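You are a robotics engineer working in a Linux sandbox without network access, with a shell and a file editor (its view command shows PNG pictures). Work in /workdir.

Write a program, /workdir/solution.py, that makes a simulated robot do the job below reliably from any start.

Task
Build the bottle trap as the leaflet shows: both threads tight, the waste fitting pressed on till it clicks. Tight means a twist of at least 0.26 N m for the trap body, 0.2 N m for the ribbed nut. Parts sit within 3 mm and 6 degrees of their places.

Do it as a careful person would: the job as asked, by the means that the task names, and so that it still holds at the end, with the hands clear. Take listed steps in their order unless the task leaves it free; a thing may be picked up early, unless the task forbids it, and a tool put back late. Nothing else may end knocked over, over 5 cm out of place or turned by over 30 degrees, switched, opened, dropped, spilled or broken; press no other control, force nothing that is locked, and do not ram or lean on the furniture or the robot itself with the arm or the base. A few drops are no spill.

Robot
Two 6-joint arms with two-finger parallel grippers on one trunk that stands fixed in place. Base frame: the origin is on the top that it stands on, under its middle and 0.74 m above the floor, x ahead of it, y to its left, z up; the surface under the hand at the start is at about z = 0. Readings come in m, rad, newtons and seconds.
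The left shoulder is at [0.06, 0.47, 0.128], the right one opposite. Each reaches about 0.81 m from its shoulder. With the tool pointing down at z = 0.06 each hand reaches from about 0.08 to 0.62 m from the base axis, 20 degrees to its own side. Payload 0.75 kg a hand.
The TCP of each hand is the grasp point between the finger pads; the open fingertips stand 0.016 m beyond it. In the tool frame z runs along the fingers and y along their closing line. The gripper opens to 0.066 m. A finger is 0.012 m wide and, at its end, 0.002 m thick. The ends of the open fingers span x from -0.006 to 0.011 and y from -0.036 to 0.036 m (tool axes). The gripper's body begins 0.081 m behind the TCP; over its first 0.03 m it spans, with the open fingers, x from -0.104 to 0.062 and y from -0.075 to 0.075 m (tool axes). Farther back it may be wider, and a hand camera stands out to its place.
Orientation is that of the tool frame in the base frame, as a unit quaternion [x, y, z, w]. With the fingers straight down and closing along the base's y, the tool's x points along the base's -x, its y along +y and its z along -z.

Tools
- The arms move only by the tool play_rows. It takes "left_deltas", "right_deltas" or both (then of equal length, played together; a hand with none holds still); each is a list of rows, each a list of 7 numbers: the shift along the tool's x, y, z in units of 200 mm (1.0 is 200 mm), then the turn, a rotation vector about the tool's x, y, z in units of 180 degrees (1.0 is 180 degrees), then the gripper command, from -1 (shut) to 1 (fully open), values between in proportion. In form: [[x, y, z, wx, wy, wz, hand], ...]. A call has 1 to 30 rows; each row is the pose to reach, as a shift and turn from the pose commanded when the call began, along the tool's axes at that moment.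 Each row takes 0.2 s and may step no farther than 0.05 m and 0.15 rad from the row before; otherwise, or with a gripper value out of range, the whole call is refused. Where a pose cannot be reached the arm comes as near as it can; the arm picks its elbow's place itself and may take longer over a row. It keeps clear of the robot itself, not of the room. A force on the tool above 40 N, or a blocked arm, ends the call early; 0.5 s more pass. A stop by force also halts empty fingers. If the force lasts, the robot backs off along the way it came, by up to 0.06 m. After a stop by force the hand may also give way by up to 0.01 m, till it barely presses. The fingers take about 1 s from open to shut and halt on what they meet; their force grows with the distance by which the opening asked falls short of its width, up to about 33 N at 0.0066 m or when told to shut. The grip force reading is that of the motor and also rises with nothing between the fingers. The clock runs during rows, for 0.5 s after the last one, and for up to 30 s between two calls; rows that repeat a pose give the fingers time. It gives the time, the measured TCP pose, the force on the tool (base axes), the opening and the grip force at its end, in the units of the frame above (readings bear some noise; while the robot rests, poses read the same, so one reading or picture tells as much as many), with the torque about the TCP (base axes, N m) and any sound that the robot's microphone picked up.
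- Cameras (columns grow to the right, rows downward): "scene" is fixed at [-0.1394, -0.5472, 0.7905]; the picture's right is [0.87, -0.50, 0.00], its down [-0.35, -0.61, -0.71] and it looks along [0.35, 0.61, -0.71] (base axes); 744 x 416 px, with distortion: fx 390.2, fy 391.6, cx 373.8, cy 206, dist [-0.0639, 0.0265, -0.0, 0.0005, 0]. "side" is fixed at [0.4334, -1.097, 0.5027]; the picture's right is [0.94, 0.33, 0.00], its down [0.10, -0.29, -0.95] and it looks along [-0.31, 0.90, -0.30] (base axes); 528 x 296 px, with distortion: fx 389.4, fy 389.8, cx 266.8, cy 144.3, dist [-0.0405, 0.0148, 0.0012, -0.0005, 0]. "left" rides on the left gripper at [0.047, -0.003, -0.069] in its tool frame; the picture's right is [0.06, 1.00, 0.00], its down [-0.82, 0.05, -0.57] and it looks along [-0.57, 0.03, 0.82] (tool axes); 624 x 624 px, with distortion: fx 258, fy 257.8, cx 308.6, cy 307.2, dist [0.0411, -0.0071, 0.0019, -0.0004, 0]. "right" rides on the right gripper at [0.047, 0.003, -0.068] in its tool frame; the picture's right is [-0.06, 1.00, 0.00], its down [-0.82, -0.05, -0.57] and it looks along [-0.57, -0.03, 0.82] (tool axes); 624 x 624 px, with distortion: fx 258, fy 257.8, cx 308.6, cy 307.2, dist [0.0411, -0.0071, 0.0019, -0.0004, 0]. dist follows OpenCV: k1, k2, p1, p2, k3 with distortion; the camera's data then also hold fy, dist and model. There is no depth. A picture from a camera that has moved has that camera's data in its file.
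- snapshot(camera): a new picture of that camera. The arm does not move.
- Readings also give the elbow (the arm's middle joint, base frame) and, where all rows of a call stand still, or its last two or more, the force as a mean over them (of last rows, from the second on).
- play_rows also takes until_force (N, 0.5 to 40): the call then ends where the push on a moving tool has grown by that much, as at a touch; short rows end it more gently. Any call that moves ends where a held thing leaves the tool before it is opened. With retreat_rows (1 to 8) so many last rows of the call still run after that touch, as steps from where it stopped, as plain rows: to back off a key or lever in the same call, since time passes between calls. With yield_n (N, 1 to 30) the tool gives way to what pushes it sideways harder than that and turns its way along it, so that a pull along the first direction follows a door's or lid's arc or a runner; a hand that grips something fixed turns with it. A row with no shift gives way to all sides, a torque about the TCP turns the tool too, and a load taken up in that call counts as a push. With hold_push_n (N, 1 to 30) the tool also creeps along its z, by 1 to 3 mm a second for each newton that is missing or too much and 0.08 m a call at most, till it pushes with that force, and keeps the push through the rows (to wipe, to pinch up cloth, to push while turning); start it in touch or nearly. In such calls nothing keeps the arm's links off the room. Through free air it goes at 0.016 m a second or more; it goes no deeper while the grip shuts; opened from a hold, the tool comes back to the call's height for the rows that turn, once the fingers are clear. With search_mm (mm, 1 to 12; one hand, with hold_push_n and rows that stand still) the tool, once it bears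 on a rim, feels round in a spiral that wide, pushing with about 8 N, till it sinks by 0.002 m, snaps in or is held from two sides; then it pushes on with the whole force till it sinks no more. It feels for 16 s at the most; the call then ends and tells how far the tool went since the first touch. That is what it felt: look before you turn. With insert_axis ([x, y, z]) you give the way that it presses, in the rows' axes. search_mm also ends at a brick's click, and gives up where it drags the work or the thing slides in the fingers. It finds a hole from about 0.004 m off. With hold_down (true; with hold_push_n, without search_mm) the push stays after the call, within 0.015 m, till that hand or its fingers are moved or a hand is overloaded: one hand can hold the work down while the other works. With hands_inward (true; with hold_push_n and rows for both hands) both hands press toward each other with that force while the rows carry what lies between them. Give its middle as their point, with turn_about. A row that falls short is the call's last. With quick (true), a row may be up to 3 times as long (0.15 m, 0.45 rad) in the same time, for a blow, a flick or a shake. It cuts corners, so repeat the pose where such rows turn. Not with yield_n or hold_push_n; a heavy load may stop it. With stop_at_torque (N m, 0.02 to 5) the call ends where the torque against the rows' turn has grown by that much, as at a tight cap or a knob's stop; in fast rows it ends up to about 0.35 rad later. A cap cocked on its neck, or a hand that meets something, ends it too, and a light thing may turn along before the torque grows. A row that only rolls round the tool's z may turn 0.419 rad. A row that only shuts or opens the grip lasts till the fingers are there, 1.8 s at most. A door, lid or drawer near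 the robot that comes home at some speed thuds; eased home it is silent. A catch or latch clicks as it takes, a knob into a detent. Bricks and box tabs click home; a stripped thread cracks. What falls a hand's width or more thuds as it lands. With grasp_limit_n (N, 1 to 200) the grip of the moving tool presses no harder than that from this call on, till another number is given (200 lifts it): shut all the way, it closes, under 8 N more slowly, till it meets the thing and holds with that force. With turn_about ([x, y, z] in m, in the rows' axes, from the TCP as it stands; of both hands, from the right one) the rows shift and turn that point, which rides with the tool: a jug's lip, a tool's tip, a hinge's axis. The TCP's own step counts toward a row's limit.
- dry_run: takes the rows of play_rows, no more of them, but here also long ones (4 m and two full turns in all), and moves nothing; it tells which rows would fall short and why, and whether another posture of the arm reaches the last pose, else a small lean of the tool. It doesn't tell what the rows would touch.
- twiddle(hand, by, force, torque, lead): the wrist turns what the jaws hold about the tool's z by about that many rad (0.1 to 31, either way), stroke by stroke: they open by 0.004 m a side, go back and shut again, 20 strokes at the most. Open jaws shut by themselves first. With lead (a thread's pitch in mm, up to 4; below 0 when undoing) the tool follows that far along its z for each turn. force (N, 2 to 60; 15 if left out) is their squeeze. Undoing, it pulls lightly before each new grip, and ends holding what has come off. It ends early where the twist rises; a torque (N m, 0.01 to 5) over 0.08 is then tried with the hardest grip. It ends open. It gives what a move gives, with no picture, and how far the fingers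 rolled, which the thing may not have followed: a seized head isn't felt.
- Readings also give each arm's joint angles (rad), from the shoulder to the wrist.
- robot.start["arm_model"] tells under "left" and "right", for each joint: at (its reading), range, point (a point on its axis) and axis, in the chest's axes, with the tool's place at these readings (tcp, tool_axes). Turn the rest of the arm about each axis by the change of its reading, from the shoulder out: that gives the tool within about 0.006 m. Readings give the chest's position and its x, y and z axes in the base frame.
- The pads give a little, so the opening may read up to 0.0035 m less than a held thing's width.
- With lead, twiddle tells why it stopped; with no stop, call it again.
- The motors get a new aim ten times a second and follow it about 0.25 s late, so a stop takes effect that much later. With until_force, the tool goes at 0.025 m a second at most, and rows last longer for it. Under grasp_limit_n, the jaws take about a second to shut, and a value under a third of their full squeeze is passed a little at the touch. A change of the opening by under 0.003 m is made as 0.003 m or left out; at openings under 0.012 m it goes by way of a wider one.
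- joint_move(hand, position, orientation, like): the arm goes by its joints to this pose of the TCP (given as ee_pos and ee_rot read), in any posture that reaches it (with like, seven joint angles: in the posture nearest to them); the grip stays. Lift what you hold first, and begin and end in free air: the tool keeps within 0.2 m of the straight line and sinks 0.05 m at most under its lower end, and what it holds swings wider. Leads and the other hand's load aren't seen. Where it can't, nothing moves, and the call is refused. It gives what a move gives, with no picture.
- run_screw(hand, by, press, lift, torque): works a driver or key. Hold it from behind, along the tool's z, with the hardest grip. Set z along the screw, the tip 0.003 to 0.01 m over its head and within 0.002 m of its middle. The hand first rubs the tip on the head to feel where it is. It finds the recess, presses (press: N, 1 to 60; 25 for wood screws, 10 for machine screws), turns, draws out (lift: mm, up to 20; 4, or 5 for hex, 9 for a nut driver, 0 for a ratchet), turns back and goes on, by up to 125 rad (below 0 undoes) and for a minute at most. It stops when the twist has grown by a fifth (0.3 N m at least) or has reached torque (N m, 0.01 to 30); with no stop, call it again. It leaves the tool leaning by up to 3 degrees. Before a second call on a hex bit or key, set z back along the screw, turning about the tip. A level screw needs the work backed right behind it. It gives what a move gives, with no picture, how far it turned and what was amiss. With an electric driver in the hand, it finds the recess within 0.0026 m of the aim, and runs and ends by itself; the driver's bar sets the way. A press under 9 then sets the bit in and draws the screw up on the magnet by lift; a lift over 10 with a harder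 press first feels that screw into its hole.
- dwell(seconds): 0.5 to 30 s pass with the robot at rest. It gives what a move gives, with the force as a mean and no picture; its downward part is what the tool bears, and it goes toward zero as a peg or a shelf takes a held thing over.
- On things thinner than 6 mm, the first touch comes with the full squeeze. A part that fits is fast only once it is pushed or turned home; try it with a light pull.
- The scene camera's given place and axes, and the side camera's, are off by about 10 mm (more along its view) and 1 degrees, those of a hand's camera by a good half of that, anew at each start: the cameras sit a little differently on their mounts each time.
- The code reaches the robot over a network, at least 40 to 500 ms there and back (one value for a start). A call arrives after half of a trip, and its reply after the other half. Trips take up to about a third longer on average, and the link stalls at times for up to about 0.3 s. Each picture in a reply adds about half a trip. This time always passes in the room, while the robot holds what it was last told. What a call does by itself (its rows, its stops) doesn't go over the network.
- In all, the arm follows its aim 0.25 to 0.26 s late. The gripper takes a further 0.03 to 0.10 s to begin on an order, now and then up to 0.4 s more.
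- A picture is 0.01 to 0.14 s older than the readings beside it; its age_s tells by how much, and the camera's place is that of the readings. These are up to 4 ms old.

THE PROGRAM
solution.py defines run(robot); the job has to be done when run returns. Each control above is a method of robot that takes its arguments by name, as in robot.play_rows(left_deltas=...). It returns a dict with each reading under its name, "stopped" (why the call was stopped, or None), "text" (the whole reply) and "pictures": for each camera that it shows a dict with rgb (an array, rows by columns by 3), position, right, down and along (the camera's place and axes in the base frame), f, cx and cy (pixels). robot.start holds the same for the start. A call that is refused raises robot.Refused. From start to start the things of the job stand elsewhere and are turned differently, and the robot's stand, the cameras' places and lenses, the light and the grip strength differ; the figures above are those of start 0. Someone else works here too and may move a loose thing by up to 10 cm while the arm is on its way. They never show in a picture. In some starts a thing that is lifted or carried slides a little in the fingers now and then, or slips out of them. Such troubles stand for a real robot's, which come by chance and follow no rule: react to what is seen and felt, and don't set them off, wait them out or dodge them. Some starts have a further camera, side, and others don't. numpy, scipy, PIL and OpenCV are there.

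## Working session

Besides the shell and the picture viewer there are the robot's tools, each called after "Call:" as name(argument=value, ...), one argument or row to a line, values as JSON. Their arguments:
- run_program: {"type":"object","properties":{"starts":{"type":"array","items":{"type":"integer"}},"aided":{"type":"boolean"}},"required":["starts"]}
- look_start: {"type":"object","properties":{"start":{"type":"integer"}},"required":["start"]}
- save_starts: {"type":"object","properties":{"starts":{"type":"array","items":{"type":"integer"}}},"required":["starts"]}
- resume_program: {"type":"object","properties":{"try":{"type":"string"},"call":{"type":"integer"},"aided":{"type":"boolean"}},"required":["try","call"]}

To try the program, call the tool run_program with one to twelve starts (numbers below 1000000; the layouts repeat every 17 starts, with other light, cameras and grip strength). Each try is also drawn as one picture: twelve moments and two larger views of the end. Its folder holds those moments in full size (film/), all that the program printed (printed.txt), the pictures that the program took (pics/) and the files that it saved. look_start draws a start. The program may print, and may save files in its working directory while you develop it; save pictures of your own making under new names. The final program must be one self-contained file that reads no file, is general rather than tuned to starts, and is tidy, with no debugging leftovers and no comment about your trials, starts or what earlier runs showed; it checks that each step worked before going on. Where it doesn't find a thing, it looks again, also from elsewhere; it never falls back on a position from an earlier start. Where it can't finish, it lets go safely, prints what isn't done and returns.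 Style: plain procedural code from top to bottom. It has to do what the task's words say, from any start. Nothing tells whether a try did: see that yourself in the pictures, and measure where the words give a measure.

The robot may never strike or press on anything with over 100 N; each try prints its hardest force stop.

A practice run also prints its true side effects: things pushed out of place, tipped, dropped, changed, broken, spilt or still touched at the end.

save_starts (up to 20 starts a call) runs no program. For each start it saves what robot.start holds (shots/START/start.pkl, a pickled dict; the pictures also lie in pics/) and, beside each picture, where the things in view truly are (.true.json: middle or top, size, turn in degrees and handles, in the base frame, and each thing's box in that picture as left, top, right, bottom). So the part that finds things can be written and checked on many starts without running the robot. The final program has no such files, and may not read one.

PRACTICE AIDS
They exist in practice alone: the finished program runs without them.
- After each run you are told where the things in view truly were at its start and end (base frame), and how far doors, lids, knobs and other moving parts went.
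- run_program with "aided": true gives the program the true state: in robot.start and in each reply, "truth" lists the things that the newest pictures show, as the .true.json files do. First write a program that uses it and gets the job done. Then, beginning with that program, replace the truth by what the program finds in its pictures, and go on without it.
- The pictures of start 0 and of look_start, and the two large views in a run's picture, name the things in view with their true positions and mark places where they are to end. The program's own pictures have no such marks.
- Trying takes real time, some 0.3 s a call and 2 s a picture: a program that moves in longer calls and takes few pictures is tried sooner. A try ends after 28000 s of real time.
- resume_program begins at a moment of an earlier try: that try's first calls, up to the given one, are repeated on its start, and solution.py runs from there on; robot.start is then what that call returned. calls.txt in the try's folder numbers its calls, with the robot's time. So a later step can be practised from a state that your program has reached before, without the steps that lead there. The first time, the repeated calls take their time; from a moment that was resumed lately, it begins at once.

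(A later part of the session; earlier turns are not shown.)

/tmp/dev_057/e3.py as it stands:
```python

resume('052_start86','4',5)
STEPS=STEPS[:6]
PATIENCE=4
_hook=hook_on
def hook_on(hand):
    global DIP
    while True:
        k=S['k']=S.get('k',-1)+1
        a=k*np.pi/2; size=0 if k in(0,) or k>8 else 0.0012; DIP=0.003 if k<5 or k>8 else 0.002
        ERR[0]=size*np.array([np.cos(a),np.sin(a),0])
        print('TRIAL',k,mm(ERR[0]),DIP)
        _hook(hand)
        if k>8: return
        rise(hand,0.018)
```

View /workdir/pics/leaf.png

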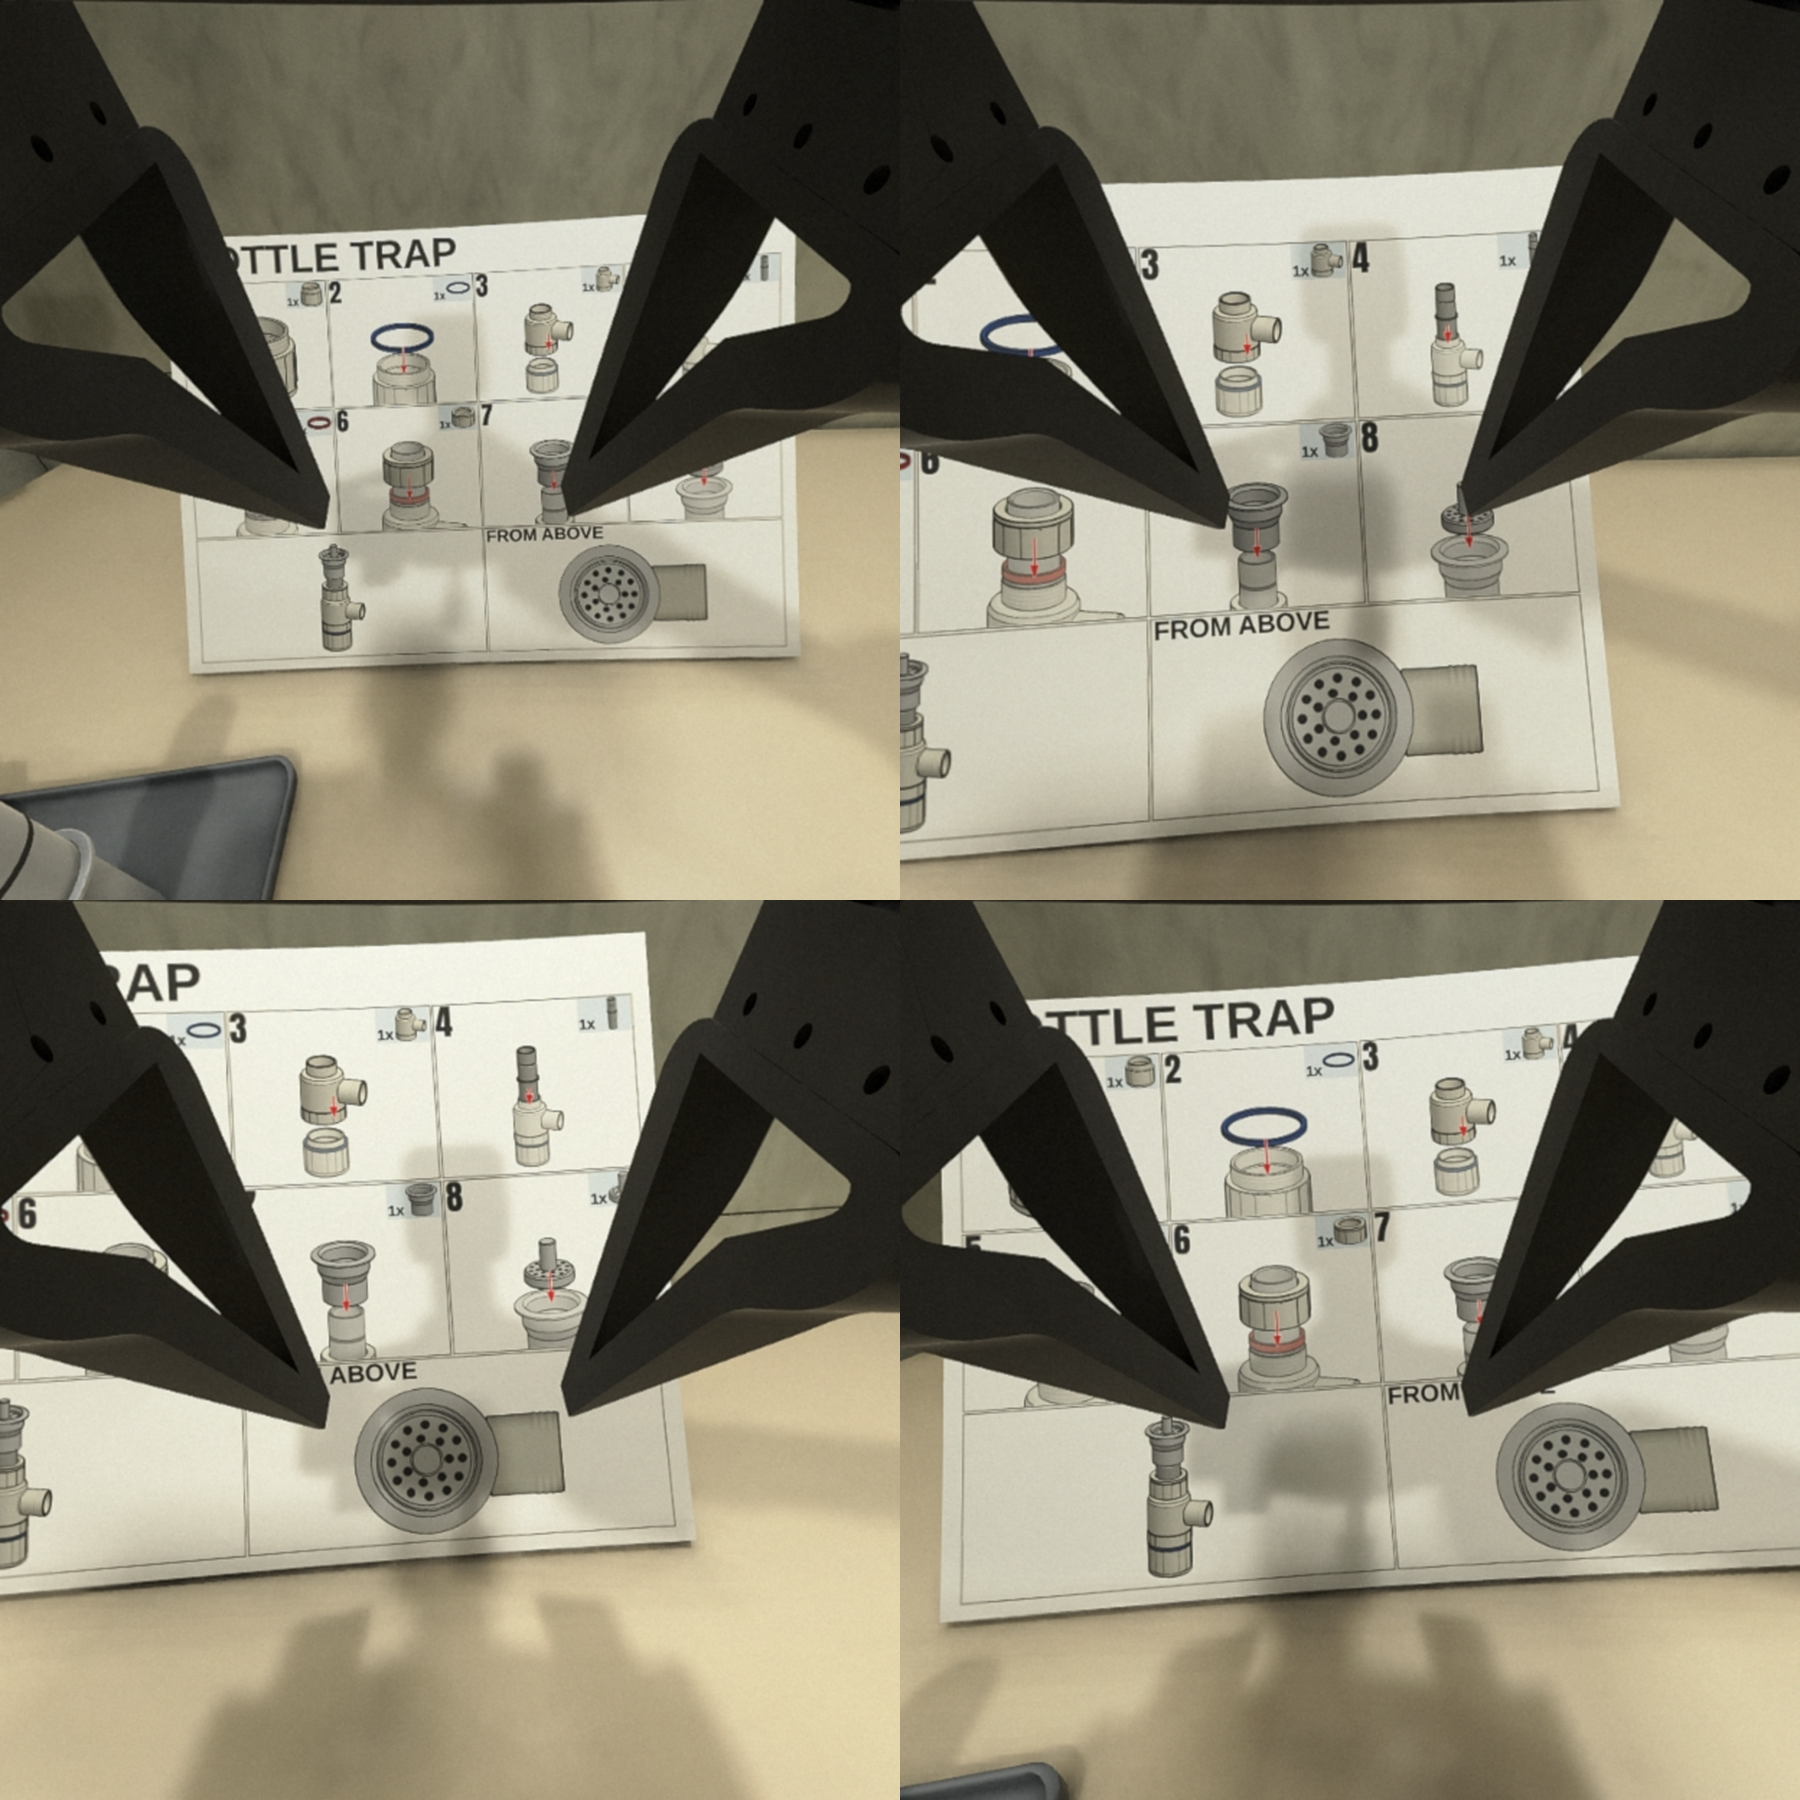

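```bash
cd /workdir; cat dev/e3.py; for r in 060_start110 061_start110; do echo == $r; grep -E "do   aim|rest aim|undo aim" runs/$r/log.txt | sed -E 's/^[-0-9.: ]*//' | tail -60 | cut -c1-140; done
```

```text
STEPS=[STEPS[k] for k in (0,1,2,3,4,6)]
PATIENCE=3
_tighten=tighten; _roll=roll
def row(hand,tag):
    call('snapshot',camera='scene'); o=other(hand)
    print(tag,'aim %.3f q5 %.3f twist %.2f'%(S['aim'][hand][5],joints(hand)[5],twist(hand)),'Fz',S['now'][hand+'_force'][2],'otherT',S['now'][o+'_wrist_torque'][2],'nut',TT('nut')['yaw'],'body',TT('body')['yaw'],'cup',TT('cup')['yaw'],'tube',TT('tube')['yaw'],TT('nut')['foot_top_z'])
def roll(hand,a):
    if a>0.11: row(hand,'pre ')
    _roll(hand,a)
    if 0<a<0.11 and 'nut' in S['stack']: row(hand,'do  ')
def tighten(hand,name,new_stroke):
    _tighten(hand,name,new_stroke)
    if name=='body': return
    row(hand,'rest')
    for k in range(26): roll(hand,-0.03); row(hand,'undo')
    raise SystemExit
def run(robot):
    try: _run(robot)
    except SystemExit: pass
== 060_start110
undo aim 0.996 q5 1.007 twist -0.05 Fz -2.8 otherT 0.09 body 127.0 cup 95.0 ring 139.0 [0.108, 0.113] [0.112, 0.191] [0.072, 0.121]
undo aim 0.966 q5 0.976 twist -0.09 Fz 0.6 otherT 0.11 body 129.0 cup 95.0 ring 139.0 [0.108, 0.113] [0.112, 0.191] [0.072, 0.121]
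undo aim 0.936 q5 0.948 twist -0.06 Fz -5.2 otherT 0.06 body 130.0 cup 95.0 ring 139.0 [0.108, 0.113] [0.111, 0.191] [0.072, 0.121]
undo aim 0.906 q5 0.915 twist -0.06 Fz -4.1 otherT 0.1 body 132.0 cup 95.0 ring 139.0 [0.108, 0.113] [0.112, 0.191] [0.072, 0.121]
undo aim 0.876 q5 0.885 twist -0.06 Fz -4.4 otherT 0.05 body 134.0 cup 95.0 ring 139.0 [0.108, 0.113] [0.112, 0.191] [0.072, 0.121]
undo aim 0.846 q5 0.857 twist -0.15 Fz -4.7 otherT 0.08 body 135.0 cup 95.0 ring 139.0 [0.108, 0.113] [0.112, 0.191] [0.072, 0.121]
undo aim 0.816 q5 0.824 twist -0.07 Fz -2.5 otherT 0.1 body 137.0 cup 95.0 ring 139.0 [0.108, 0.113] [0.112, 0.192] [0.072, 0.121]
undo aim 0.786 q5 0.798 twist -0.07 Fz -2.1 otherT 0.05 body 139.0 cup 95.0 ring 139.0 [0.108, 0.113] [0.112, 0.192] [0.072, 0.121]
undo aim 0.756 q5 0.763 twist -0.12 Fz 2.3 otherT 0.1 body 141.0 cup 95.0 ring 139.0 [0.108, 0.113] [0.111, 0.191] [0.072, 0.121]
undo aim 0.726 q5 0.737 twist -0.09 Fz -2.2 otherT 0.09 body 142.0 cup 95.0 ring 139.0 [0.108, 0.113] [0.111, 0.191] [0.072, 0.121]
undo aim 0.696 q5 0.707 twist -0.09 Fz -2.6 otherT 0.1 body 144.0 cup 95.0 ring 139.0 [0.108, 0.113] [0.111, 0.191] [0.072, 0.121]
undo aim 0.666 q5 0.674 twist -0.10 Fz 4.5 otherT 0.11 body 146.0 cup 95.0 ring 139.0 [0.108, 0.113] [0.111, 0.191] [0.072, 0.121]
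do   aim 0.696 q5 0.688 twist 0.04 Fz 3.4 otherT 0.04 body 145.0 cup 95.0 ring 139.0 [0.108, 0.113] [0.111, 0.191] [0.072, 0.121]
do   aim 0.726 q5 0.716 twist 0.11 Fz 2.1 otherT 0.01 body 144.0 cup 95.0 ring 139.0 [0.107, 0.113] [0.111, 0.191] [0.072, 0.121]
do   aim 0.756 q5 0.747 twist 0.09 Fz -3.8 otherT -0.01 body 142.0 cup 95.0 ring 139.0 [0.107, 0.113] [0.111, 0.191] [0.072, 0.121]
do   aim 0.786 q5 0.777 twist 0.09 Fz -2.9 otherT 0.01 body 140.0 cup 95.0 ring 139.0 [0.107, 0.113] [0.111, 0.191] [0.072, 0.121]
do   aim 0.816 q5 0.810 twist 0.06 Fz -8.2 otherT 0.01 body 138.0 cup 95.0 ring 139.0 [0.108, 0.113] [0.111, 0.191] [0.072, 0.121]
do   aim 0.846 q5 0.838 twist 0.09 Fz 1.5 otherT 0.01 body 137.0 cup 95.0 ring 139.0 [0.108, 0.113] [0.111, 0.191] [0.072, 0.121]
do   aim 0.876 q5 0.869 twist 0.11 Fz -4.4 otherT 0.0 body 135.0 cup 95.0 ring 139.0 [0.108, 0.113] [0.111, 0.191] [0.072, 0.121]
do   aim 0.906 q5 0.899 twist 0.09 Fz 1.6 otherT 0.0 body 133.0 cup 95.0 ring 139.0 [0.108, 0.113] [0.111, 0.191] [0.072, 0.121]
do   aim 0.936 q5 0.930 twist 0.11 Fz -4.2 otherT -0.02 body 131.0 cup 95.0 ring 139.0 [0.108, 0.113] [0.111, 0.191] [0.072, 0.121]
do   aim 0.966 q5 0.958 twist 0.09 Fz 7.4 otherT -0.02 body 130.0 cup 95.0 ring 139.0 [0.107, 0.113] [0.111, 0.191] [0.071, 0.121]
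do   aim 0.996 q5 0.990 twist 0.10 Fz -1.7 otherT 0.02 body 128.0 cup 95.0 ring 139.0 [0.107, 0.113] [0.111, 0.191] [0.071, 0.121]
do   aim 1.026 q5 1.021 twist 0.10 Fz 2.3 otherT 0.05 body 126.0 cup 95.0 ring 139.0 [0.107, 0.113] [0.111, 0.191] [0.071, 0.121]
do   aim 1.056 q5 1.049 twist 0.10 Fz -3.0 otherT -0.03 body 125.0 cup 95.0 ring 139.0 [0.107, 0.113] [0.111, 0.191] [0.071, 0.121]
do   aim 1.086 q5 1.080 twist 0.07 Fz -6.3 otherT -0.03 body 123.0 cup 95.0 ring 139.0 [0.107, 0.113] [0.111, 0.191] [0.072, 0.121]
do   aim 1.116 q5 1.110 twist 0.07 Fz -3.6 otherT -0.05 body 121.0 cup 95.0 ring 139.0 [0.108, 0.113] [0.111, 0.191] [0.072, 0.121]
do   aim 1.146 q5 1.141 twist 0.10 Fz -8.2 otherT 0.01 body 119.0 cup 95.0 ring 139.0 [0.108, 0.113] [0.111, 0.191] [0.072, 0.121]
do   aim 1.176 q5 1.169 twist 0.06 Fz 4.0 otherT -0.03 body 118.0 cup 95.0 ring 139.0 [0.108, 0.113] [0.111, 0.191] [0.072, 0.121]
do   aim 1.206 q5 1.190 twist 0.27 Fz -9.0 otherT -0.08 body 116.0 cup 95.0 ring 139.0 [0.108, 0.113] [0.111, 0.191] [0.072, 0.121]
do   aim 1.236 q5 1.206 twist 0.45 Fz -9.4 otherT -0.26 body 116.0 cup 95.0 ring 139.0 [0.108, 0.113] [0.112, 0.191] [0.072, 0.121]
do   aim 1.266 q5 1.230 twist 0.52 Fz -5.9 otherT -0.36 body 115.0 cup 95.0 ring 139.0 [0.107, 0.113] [0.111, 0.19] [0.071, 0.121]
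do   aim 1.296 q5 1.253 twist 0.61 Fz -6.2 otherT -0.43 body 114.0 cup 95.0 ring 139.0 [0.107, 0.113] [0.111, 0.191] [0.071, 0.121]
do   aim 1.326 q5 1.281 twist 0.70 Fz 1.7 otherT -0.52 body 114.0 cup 94.0 ring 139.0 [0.107, 0.113] [0.111, 0.191] [0.071, 0.121]
do   aim 1.356 q5 1.307 twist 0.75 Fz -3.8 otherT -0.54 body 114.0 cup 94.0 ring 138.0 [0.107, 0.113] [0.11, 0.191] [0.071, 0.121]
do   aim 1.386 q5 1.337 twist 0.79 Fz 3.9 otherT -0.62 body 113.0 cup 94.0 ring 138.0 [0.107, 0.113] [0.11, 0.191] [0.071, 0.121]
do   aim 1.416 q5 1.372 twist 0.75 Fz 4.5 otherT -0.63 body 113.0 cup 94.0 ring 138.0 [0.107, 0.113] [0.11, 0.191] [0.071, 0.121]
do   aim 1.446 q5 1.405 twist 0.68 Fz -13.1 otherT -0.53 body 113.0 cup 94.0 ring 138.0 [0.107, 0.113] [0.111, 0.191] [0.071, 0.121]
do   aim 1.476 q5 1.429 twist 0.67 Fz 4.7 otherT -0.69 body 113.0 cup 94.0 ring 138.0 [0.107, 0.113] [0.111, 0.191] [0.071, 0.121]
do   aim 1.506 q5 1.464 twist 0.65 Fz 5.1 otherT -0.63 body 113.0 cup 94.0 ring 138.0 [0.107, 0.113] [0.111, 0.191] [0.071, 0.121]
do   aim 1.536 q5 1.525 twist 0.23 Fz -10.9 otherT -0.29 body 113.0 cup 94.0 ring 138.0 [0.108, 0.113] [0.111, 0.191] [0.072, 0.121]
do   aim 1.566 q5 1.541 twist 0.34 Fz 2.7 otherT -0.36 body 113.0 cup 94.0 ring 138.0 [0.108, 0.113] [0.111, 0.191] [0.072, 0.121]
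do   aim 1.596 q5 1.576 twist 0.35 Fz 2.5 otherT -0.3 body 113.0 cup 95.0 ring 138.0 [0.108, 0.113] [0.111, 0.191] [0.072, 0.121]
do   aim 1.626 q5 1.607 twist 0.27 Fz -5.0 otherT -0.28 body 113.0 cup 95.0 ring 138.0 [0.108, 0.113] [0.111, 0.191] [0.072, 0.121]
do   aim 1.656 q5 1.634 twist 0.32 Fz -4.7 otherT -0.29 body 113.0 cup 95.0 ring 138.0 [0.108, 0.113] [0.112, 0.191] [0.072, 0.121]
do   aim 1.686 q5 1.662 twist 0.37 Fz -8.4 otherT -0.35 body 113.0 cup 95.0 ring 138.0 [0.108, 0.113] [0.112, 0.191] [0.072, 0.121]
do   aim 1.716 q5 1.684 twist 0.50 Fz 7.8 otherT -0.46 body 113.0 cup 95.0 ring 138.0 [0.108, 0.113] [0.111, 0.191] [0.072, 0.121]
do   aim 1.746 q5 1.717 twist 0.48 Fz -2.1 otherT -0.43 body 113.0 cup 95.0 ring 138.0 [0.108, 0.112] [0.112, 0.19] [0.072, 0.12]
do   aim 1.776 q5 1.740 twist 0.48 Fz -10.5 otherT -0.44 body 113.0 cup 95.0 ring 138.0 [0.108, 0.112] [0.112, 0.19] [0.072, 0.12]
do   aim 1.806 q5 1.791 twist 0.19 Fz 8.1 otherT -0.27 body 113.0 cup 95.0 ring 138.0 [0.108, 0.112] [0.112, 0.19] [0.072, 0.12]
do   aim 1.836 q5 1.808 twist 0.47 Fz -5.1 otherT -0.35 body 113.0 cup 95.0 ring 138.0 [0.108, 0.112] [0.112, 0.19] [0.072, 0.12]
do   aim 1.866 q5 1.843 twist 0.41 Fz -5.7 otherT -0.35 body 113.0 cup 95.0 ring 138.0 [0.108, 0.112] [0.112, 0.191] [0.072, 0.12]
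do   aim 1.896 q5 1.899 twist -0.04 Fz 1.5 otherT -0.08 body 113.0 cup 95.0 ring 138.0 [0.108, 0.113] [0.112, 0.191] [0.072, 0.121]
do   aim 1.926 q5 1.927 twist 0.06 Fz -1.1 otherT -0.12 body 113.0 cup 95.0 ring 139.0 [0.108, 0.113] [0.112, 0.191] [0.071, 0.121]
do   aim 1.956 q5 1.951 twist 0.07 Fz -0.7 otherT -0.14 body 113.0 cup 95.0 ring 139.0 [0.107, 0.113] [0.111, 0.192] [0.071, 0.121]
do   aim 1.986 q5 1.983 twist 0.08 Fz 0.2 otherT -0.16 body 113.0 cup 95.0 ring 139.0 [0.107, 0.113] [0.111, 0.192] [0.071, 0.121]
do   aim 2.016 q5 2.005 twist 0.13 Fz 0.1 otherT -0.17 body 113.0 cup 95.0 ring 139.0 [0.107, 0.113] [0.111, 0.192] [0.071, 0.121]
rest aim 2.005 q5 2.009 twist -0.03 Fz -11.8 otherT 0.14 body 113.0 cup 95.0 ring 139.0 [0.107, 0.114] [0.111, 0.192] [0.071, 0.122]
undo aim 1.975 q5 1.986 twist -0.11 Fz 2.4 otherT 0.04 body 113.0 cup 95.0 ring 139.0 [0.107, 0.114] [0.112, 0.192] [0.071, 0.122]
undo aim 1.945 q5 1.971 twist -0.25 Fz 2.5 otherT 0.16 body 113.0 cup 95.0 ring 139.0 [0.107, 0.114] [0.112, 0.192] [0.071, 0.122]
== 061_start110
```

```bash
cd /workdir; wc -l dev/{arm,eye,cal,parts,find,room,job,dbg}.py; cat dev/mk.sh; cat dev/arm.py
```

```text
  302 dev/arm.py
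  153 dev/eye.py
   84 dev/cal.py
  104 dev/parts.py
  269 dev/find.py
  392 dev/room.py
  637 dev/job.py
   75 dev/dbg.py
 2016 total
#!/bin/bash
cd /workdir/dev; cat arm.py eye.py cal.py parts.py find.py room.py $( [ -f job.py ] && echo job.py ) dbg.py $1.py > ../solution.py; python3 -m py_compile ../solution.py
import cv2
import numpy as np
from scipy.ndimage import uniform_filter
from scipy.spatial import cKDTree
from scipy.spatial.transform import Rotation

HANDS = ('left', 'right')
UP = np.array([0.0, 0.0, 1.0])

# ---------------------------------------------------------------- the arms

SHOULDER = {'left': np.array([0.06, 0.47, 0.128]), 'right': np.array([0.06, -0.47, 0.128])}
AXES = np.array([[0, 0, 1], [0, 1, 0], [0, 1, 0], [0, 0, 1], [0, 1, 0], [0, 0, 1.0]])
LINKS = np.array([[0, 0, 0], [0.05955, 0, 0.3], [0, 0, 0.3], [0, 0, 0], [0, 0, 0], [0, 0, 0.1998]])
SIGNS = {'left': np.array([-1, 1, 1, -1, 1, -1]), 'right': np.ones(6)}
LIMITS = np.array([[-3.0, -1.78, 0.42, -3.0, -1.8, -3.0], [3.0, 1.2, 3.05, 3.0, 2.17, 3.0]])
STIFFNESS = 300.0

S = {}


def need(condition, complaint):
    if not condition:
        raise RuntimeError(complaint)


def turn(vector):
    return cv2.Rodrigues(np.asarray(vector, float))[0]


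def turn_of(matrix):
    return Rotation.from_matrix(matrix).as_rotvec()


def other(hand):
    return HANDS[hand == 'left']


def chain(hand, q):
    """Place, axes and Jacobian of the tool at these joint angles."""
    p, R, points, axes = SHOULDER[hand], np.eye(3), [], []
    for axis, link, angle in zip(AXES, LINKS, q):
        points.append(p)
        axes.append(R @ axis)
        R = R @ turn(axis * angle)
        p = p + R @ link
    axes = np.array(axes)
    return p, R, np.vstack([np.cross(axes, p - np.array(points)).T, axes.T])


def truly(hand, q):
    """The same for joint readings, put right by the calibration."""
    p, R, J = chain(hand, q + S['cal'][hand][:6])
    return p + S['cal'][hand][12:], R, J


def solve(hand, p, R, q):
    """Joint readings, near q, at which the tool truly has this pose."""
    for _ in range(60):
        c, Rc, J = truly(hand, q)
        miss = np.r_[p - c, turn_of(R @ Rc.T)]
        if np.abs(miss).max() < 1e-6:
            break
        step = np.linalg.solve(J.T @ J + 1e-6 * np.eye(6), J.T @ miss)
        q = q + step / max(1, np.abs(step).max() / 0.3)
    return q


def joints(hand):
    """The joint readings, refined by the more finely read tool pose."""
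    now = S['now']
    q = np.array(now[hand + '_joint angles'])[[0, 1, 3, 4, 5, 6]] * SIGNS[hand]
    p, R, J = chain(hand, q)
    miss = np.r_[now[hand + '_ee_pos'] - p, turn_of(Rotation.from_quat(now[hand + '_ee_rot']).as_matrix() @ R.T)]
    weight = np.repeat([1e4, 1e3], 3)
    rows = np.vstack([J * weight[:, None], 2e3 * np.eye(6)])
    return q + np.linalg.lstsq(rows, np.r_[miss * weight, np.zeros(6)], rcond=None)[0]


def pose(hand):
    return truly(hand, joints(hand))[:2]


def bearing(hand, p):
    return np.arctan2(p[1] - SHOULDER[hand][1], p[0] - SHOULDER[hand][0])


def down(yaw, pitch=0.0, lean=0.0):
    """Fingers down, the camera looking toward yaw; pitch swings the fingers that way, lean to its left."""
    return turn([0, 0, yaw]) @ turn([lean, 0, 0]) @ turn([0, -pitch, 0]) @ np.diag([-1.0, 1.0, -1.0])


def wrap(angle, period=2 * np.pi):
    return (angle + period / 2) % period - period / 2


def posture(hand, p, R):
    """Joint readings for a pose, with the elbow up and the forearm unrolled."""
    wrist = p - LINKS[5, 2] * R[:, 2]
    toward = bearing(hand, wrist)
    out, high = np.linalg.norm((wrist - SHOULDER[hand])[:2]), wrist[2] - SHOULDER[hand][2]
    bend, crank = 2 * np.arccos(min(np.hypot(out, high) / 0.606, 0.999)), np.arctan2(LINKS[1, 0], LINKS[1, 2])
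    rise = np.arctan2(out, high) - bend / 2
    pitch = np.pi - np.arctan2(R[:2, 2] @ [np.cos(toward), np.sin(toward)], -R[2, 2])
    roll = wrap(toward + np.pi / 2 - np.arctan2(R[1, 1], R[0, 1]))
    return solve(hand, p, R, np.array([toward, rise - crank, bend + crank, 0.0, pitch - rise - bend, roll]))


def call(name, **arguments):
    reply = getattr(S['robot'], name)(**arguments)
    if 'left_ee_pos' in reply:
        S['now'] = reply
    return reply


def slack(q):
    """By how much each joint trails its aim: the sag under its load, and the play that friction leaves."""
    elbow = 0.05955 * np.cos(q[1]) + 0.3 * np.sin(q[1])
    load = 7.4 * elbow + 11.3 * (elbow + 0.3 * np.sin(q[1] + q[2])) + 0.7 * np.sin(q[1] + q[2] + q[4])
    return 1e-3 * np.array([0, -3.3 - 3.1 * load, -6.5, 0, 0, 0]), 1e-3 * np.array([2.7, 7 + 2 * abs(load), 7.8, 2.6, 3.5, 3.5])


def rows_for(hand, aims):
    p0, R0, _ = chain(hand, S['aim'][hand])
    poses = [chain(hand, aim) for aim in aims]
    return {hand + '_deltas': [[*(R0.T @ (p - p0) / 0.2), *(turn_of(R0.T @ R) / np.pi), S['grip'][hand]] for p, R, _ in poses]}


def play(hand, aims):
    reply = call('play_rows', **rows_for(hand, aims))
    S['aim'][hand] = aims[-1]
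    S['snapped'] |= 'snap' in reply['text'] or 'click' in reply['text']
    if reply['stopped'] or 'out of reach' in reply['text']:
        S['adrift'] = set(HANDS)
        if 'left the tool' in reply['text'] and hand in S['held']:
            S['lost'][S['held'].pop(hand)[0]] = pose(hand)[0]
        raise RuntimeError(f'the {hand} arm was stopped: {reply["stopped"] or "out of reach"}')


def sync(hand):
    """Where the commanded pose isn't known, make it so by commanding the one that the arm has."""
    if hand in S['adrift']:
        S['adrift'].remove(hand)
        q = joints(hand)
        S['aim'][hand] = q + slack(q)[0]
        p, R, _ = chain(hand, S['aim'][hand])
        try:
            call('joint_move', hand=hand, position=list(p), orientation=list(Rotation.from_matrix(R).as_quat()),
                 like=list(S['now'][hand + '_joint angles']))
        except S['robot'].Refused:
            S['adrift'].add(hand)


def stride(hand, a, b):
    """How much of a row's limit the step between two postures takes."""
    (p, R, _), (q, Q, _) = chain(hand, a), chain(hand, b)
    return max(np.linalg.norm(q - p) / 0.042, np.linalg.norm(turn_of(R.T @ Q)) / 0.14)


def follow(hand, path):
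    """Play a path of joint angles, each aim set ahead by the joint's sag and friction."""
    sync(hand)
    for first in range(0, len(path), 28):
        part = path[first:first + 28]
        q = joints(hand)
        sag, band = slack(q)
        lead = np.clip((S['aim'][hand] - q - sag) / band, -2.0, 2.0)
        way = np.abs(part[-1] - q)
        edge = np.clip(0.75 + way / 0.04, 0, 1)
        aims = [S['aim'][hand]]
        for goal in part:
            sense = np.sign(goal - q)
            moving = (np.abs(goal - q) > 0.3e-3) & (way > 0.8e-3)
            lead = np.where(moving & (lead * sense < edge), sense * edge, lead)
            lead = np.where(way > 0.02, np.clip(lead, -1, 1), lead)
            sag, band = slack(goal)
            aim, q = goal + sag + lead * band, goal
            aims += list(np.linspace(aims[-1], aim, int(stride(hand, aims[-1], aim)) + 2)[1:])
        for row in range(1, len(aims), 28):
            play(hand, aims[row:row + 28] + [aims[row:row + 28][-1]] * 2)


def line(hand, p, R, step=0.025):
    """Move the tool along a straight line."""
    p0, R0 = pose(hand)
    spin = turn_of(R0.T @ R)
    count = int(max(np.linalg.norm(p - p0) / step, np.linalg.norm(spin) / 0.11)) + 1
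    path = [joints(hand)]
    for share in np.arange(1, count + 1) / count:
        path.append(solve(hand, p0 + (p - p0) * share, R0 @ turn(spin * share), path[-1]))
    follow(hand, path[1:])


def rise(hand, height):
    p, R = pose(hand)
    line(hand, p + UP * height, R, 0.01)


def swing(hand, goal):
    """Move by the joints to these joint readings."""
    q = joints(hand)
    poses = [chain(hand, q + (goal - q) * share) for share in np.linspace(0, 1, 21)]
    pace = max(max(np.linalg.norm(b[0] - a[0]) / 0.03, np.linalg.norm(turn_of(a[1].T @ b[1])) / 0.115)
               for a, b in zip(poses, poses[1:]))
    count = int(20 * pace) + 1
    follow(hand, [q + (goal - q) * k / count for k in range(1, count + 1)])


def nudge(hand, step):
    """Move only the joints that step names, and leave all of them at ease."""
    sync(hand)
    q = joints(hand)
    sag, band = slack(q)
    rows = int(abs(step[1]) / 0.006) + 1
    push = [q + step * k / rows + sag + np.sign(step) * band for k in range(1, rows + 1)]
    play(hand, push + push[-1:] * 2 + [q + step + sag] * 2)


def placed(hand, point=np.zeros(3)):
    """Where a point of the tool's frame is, and how it moves with each joint."""
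    p, R, J = truly(hand, joints(hand))
    return p + R @ point, J[:3] + np.cross(J[3:].T, R @ point).T


def settle(hand, point, goal, gap=0.0, within=0.0006):
    """Work a point of the tool's frame to where the shoulder alone would lower it by gap onto the goal.

    The wrist does the fine work, since the other joints stick.
    """
    R = pose(hand)[1]
    for count in range(14):
        p, J = placed(hand, point)
        drop, *wrist = np.linalg.solve(J[:, [1, 3, 4]], goal - p)
        aside, high = np.linalg.norm(J[:2, 3:5] @ wrist), -J[2, 1] * drop - gap
        slow = 1 + max(count - 6, 0) / 2.5
        if aside < within * slow and abs(high) < max(0.0008, gap / 3) * slow:
            return
        if aside > 0.004:
            line(hand, goal + J[:, 1] * gap / J[2, 1] - R @ point, R, 0.004)
        else:
            step = np.array([0, -high / J[2, 1] * (abs(high) >= max(0.0008, gap / 3)), 0, *wrist, 0])
            step[3:5] *= np.abs(step[3:5]) * 0.2 > within / 2
            nudge(hand, step)
    raise RuntimeError(f'the {hand} hand does not get to its place')


def sink(hand, depth):
    """Lower the tool by the shoulder alone, which keeps its line best; gives what it fell short by."""
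    goal = pose(hand)[0][2] - depth
    for extra in (0, 0.001, 0.002, 0.004):
        p, J = placed(hand)
        if p[2] - goal < 0.001 or (extra and S['now'][hand + '_force'][2] > 14):
            break
        nudge(hand, np.eye(6)[1] * (goal - extra - p[2]) / J[2, 1])
    return pose(hand)[0][2] - goal


def slide(hand, point, goal):
    """Move a point of the tool's frame sideways by the wrist alone."""
    p, J = placed(hand, point)
    nudge(hand, np.r_[0, 0, 0, np.linalg.solve(J[:2, 3:5], (goal - p)[:2]), 0])


def ease(hand, height=0.002):
    """Lift the tool a little by the shoulder alone."""
    nudge(hand, np.eye(6)[1] * height / placed(hand)[1][2, 1])


def press(hand, force):
    """Aim so far beyond where the tool is that it pushes down with about this force; 0 sets the arm at ease."""
    sync(hand)
    q = joints(hand)
    sag, band = slack(q)
    aim = q + sag + np.eye(6)[1] * band[1] * (force > 0)
    aim[1:3] -= force * placed(hand)[1][2, 1:3] / STIFFNESS
    play(hand, [S['aim'][hand] + (aim - S['aim'][hand]) * min(k / 3, 1) for k in range(1, 6)])


def roll(hand, angle):
    count = int(abs(angle) / 0.3) + 1
    play(hand, [S['aim'][hand] + np.eye(6)[5] * angle * min(k / count, 1) for k in range(1, count + 3)])


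def twist(hand):
    """The torque with which the hand turns the work about the tool's z."""
    return -float(np.dot(S['now'][hand + '_wrist_torque'], pose(hand)[1][:, 2]))


def fingers(hand, width):
    grip = float(np.clip(width / 0.033 - 1, -1, 1))
    if grip != S['grip'][hand]:
        S['grip'][hand] = grip
        play(hand, [S['aim'][hand]] * 6)


def shut(hand):
    S['grip'][hand] = -1.0
    play(hand, [S['aim'][hand]] * 6)


def opening(hand):
    return S['now'][hand + '_grip_width']
```

```bash
cd /workdir; for r in runs/06[0-4]*; do echo == $r; tail -n 22 $r/solution.py | grep -E "^STEPS|if name" ; grep -c "aim " $r/log.txt; ls $r; done
```

```text
== runs/060_start110
STEPS=STEPS[:4]
71
calls.txt
film
film.png
log.txt
pics
printed.txt
solution.py
== runs/061_start110
STEPS=STEPS[:7]
0
calls.txt
film
film.png
log.txt
pics
printed.txt
solution.py
== runs/062_start116
STEPS=STEPS[:7]
    if name=='body': return
84
calls.txt
film
film.png
log.txt
pics
printed.txt
solution.py
state_0.pkl
state_1.pkl
state_2.pkl
state_3.pkl
state_4.pkl
state_5.pkl
== runs/062_start118
STEPS=STEPS[:7]
    if name=='body': return
85
calls.txt
film
film.png
log.txt
pics
printed.txt
solution.py
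state_0.pkl
state_1.pkl
state_2.pkl
state_3.pkl
state_4.pkl
state_5.pkl
== runs/062_start120
STEPS=STEPS[:7]
    if name=='body': return
83
calls.txt
film
film.png
log.txt
pics
printed.txt
solution.py
state_0.pkl
state_1.pkl
state_2.pkl
state_3.pkl
state_4.pkl
state_5.pkl
== runs/063_start118
STEPS=[STEPS[0],STEPS[1],STEPS[3]]
63
calls.txt
film
film.png
log.txt
pics
printed.txt
solution.py
state_0.pkl
state_1.pkl
== runs/063_start120
STEPS=[STEPS[0],STEPS[1],STEPS[3]]
67
calls.txt
film
film.png
log.txt
pics
printed.txt
solution.py
state_0.pkl
state_1.pkl
== runs/064_start118
STEPS=[STEPS[k] for k in (0,1,2,3,4,6)]
    if name=='body': return
80
calls.txt
film
film.png
log.txt
pics
printed.txt
solution.py
state_0.pkl
state_1.pkl
state_2.pkl
state_3.pkl
state_4.pkl
== runs/064_start120
STEPS=[STEPS[k] for k in (0,1,2,3,4,6)]
    if name=='body': return
73
calls.txt
film
film.png
log.txt
pics
printed.txt
solution.py
state_0.pkl
state_1.pkl
state_2.pkl
state_3.pkl
state_4.pkl
```

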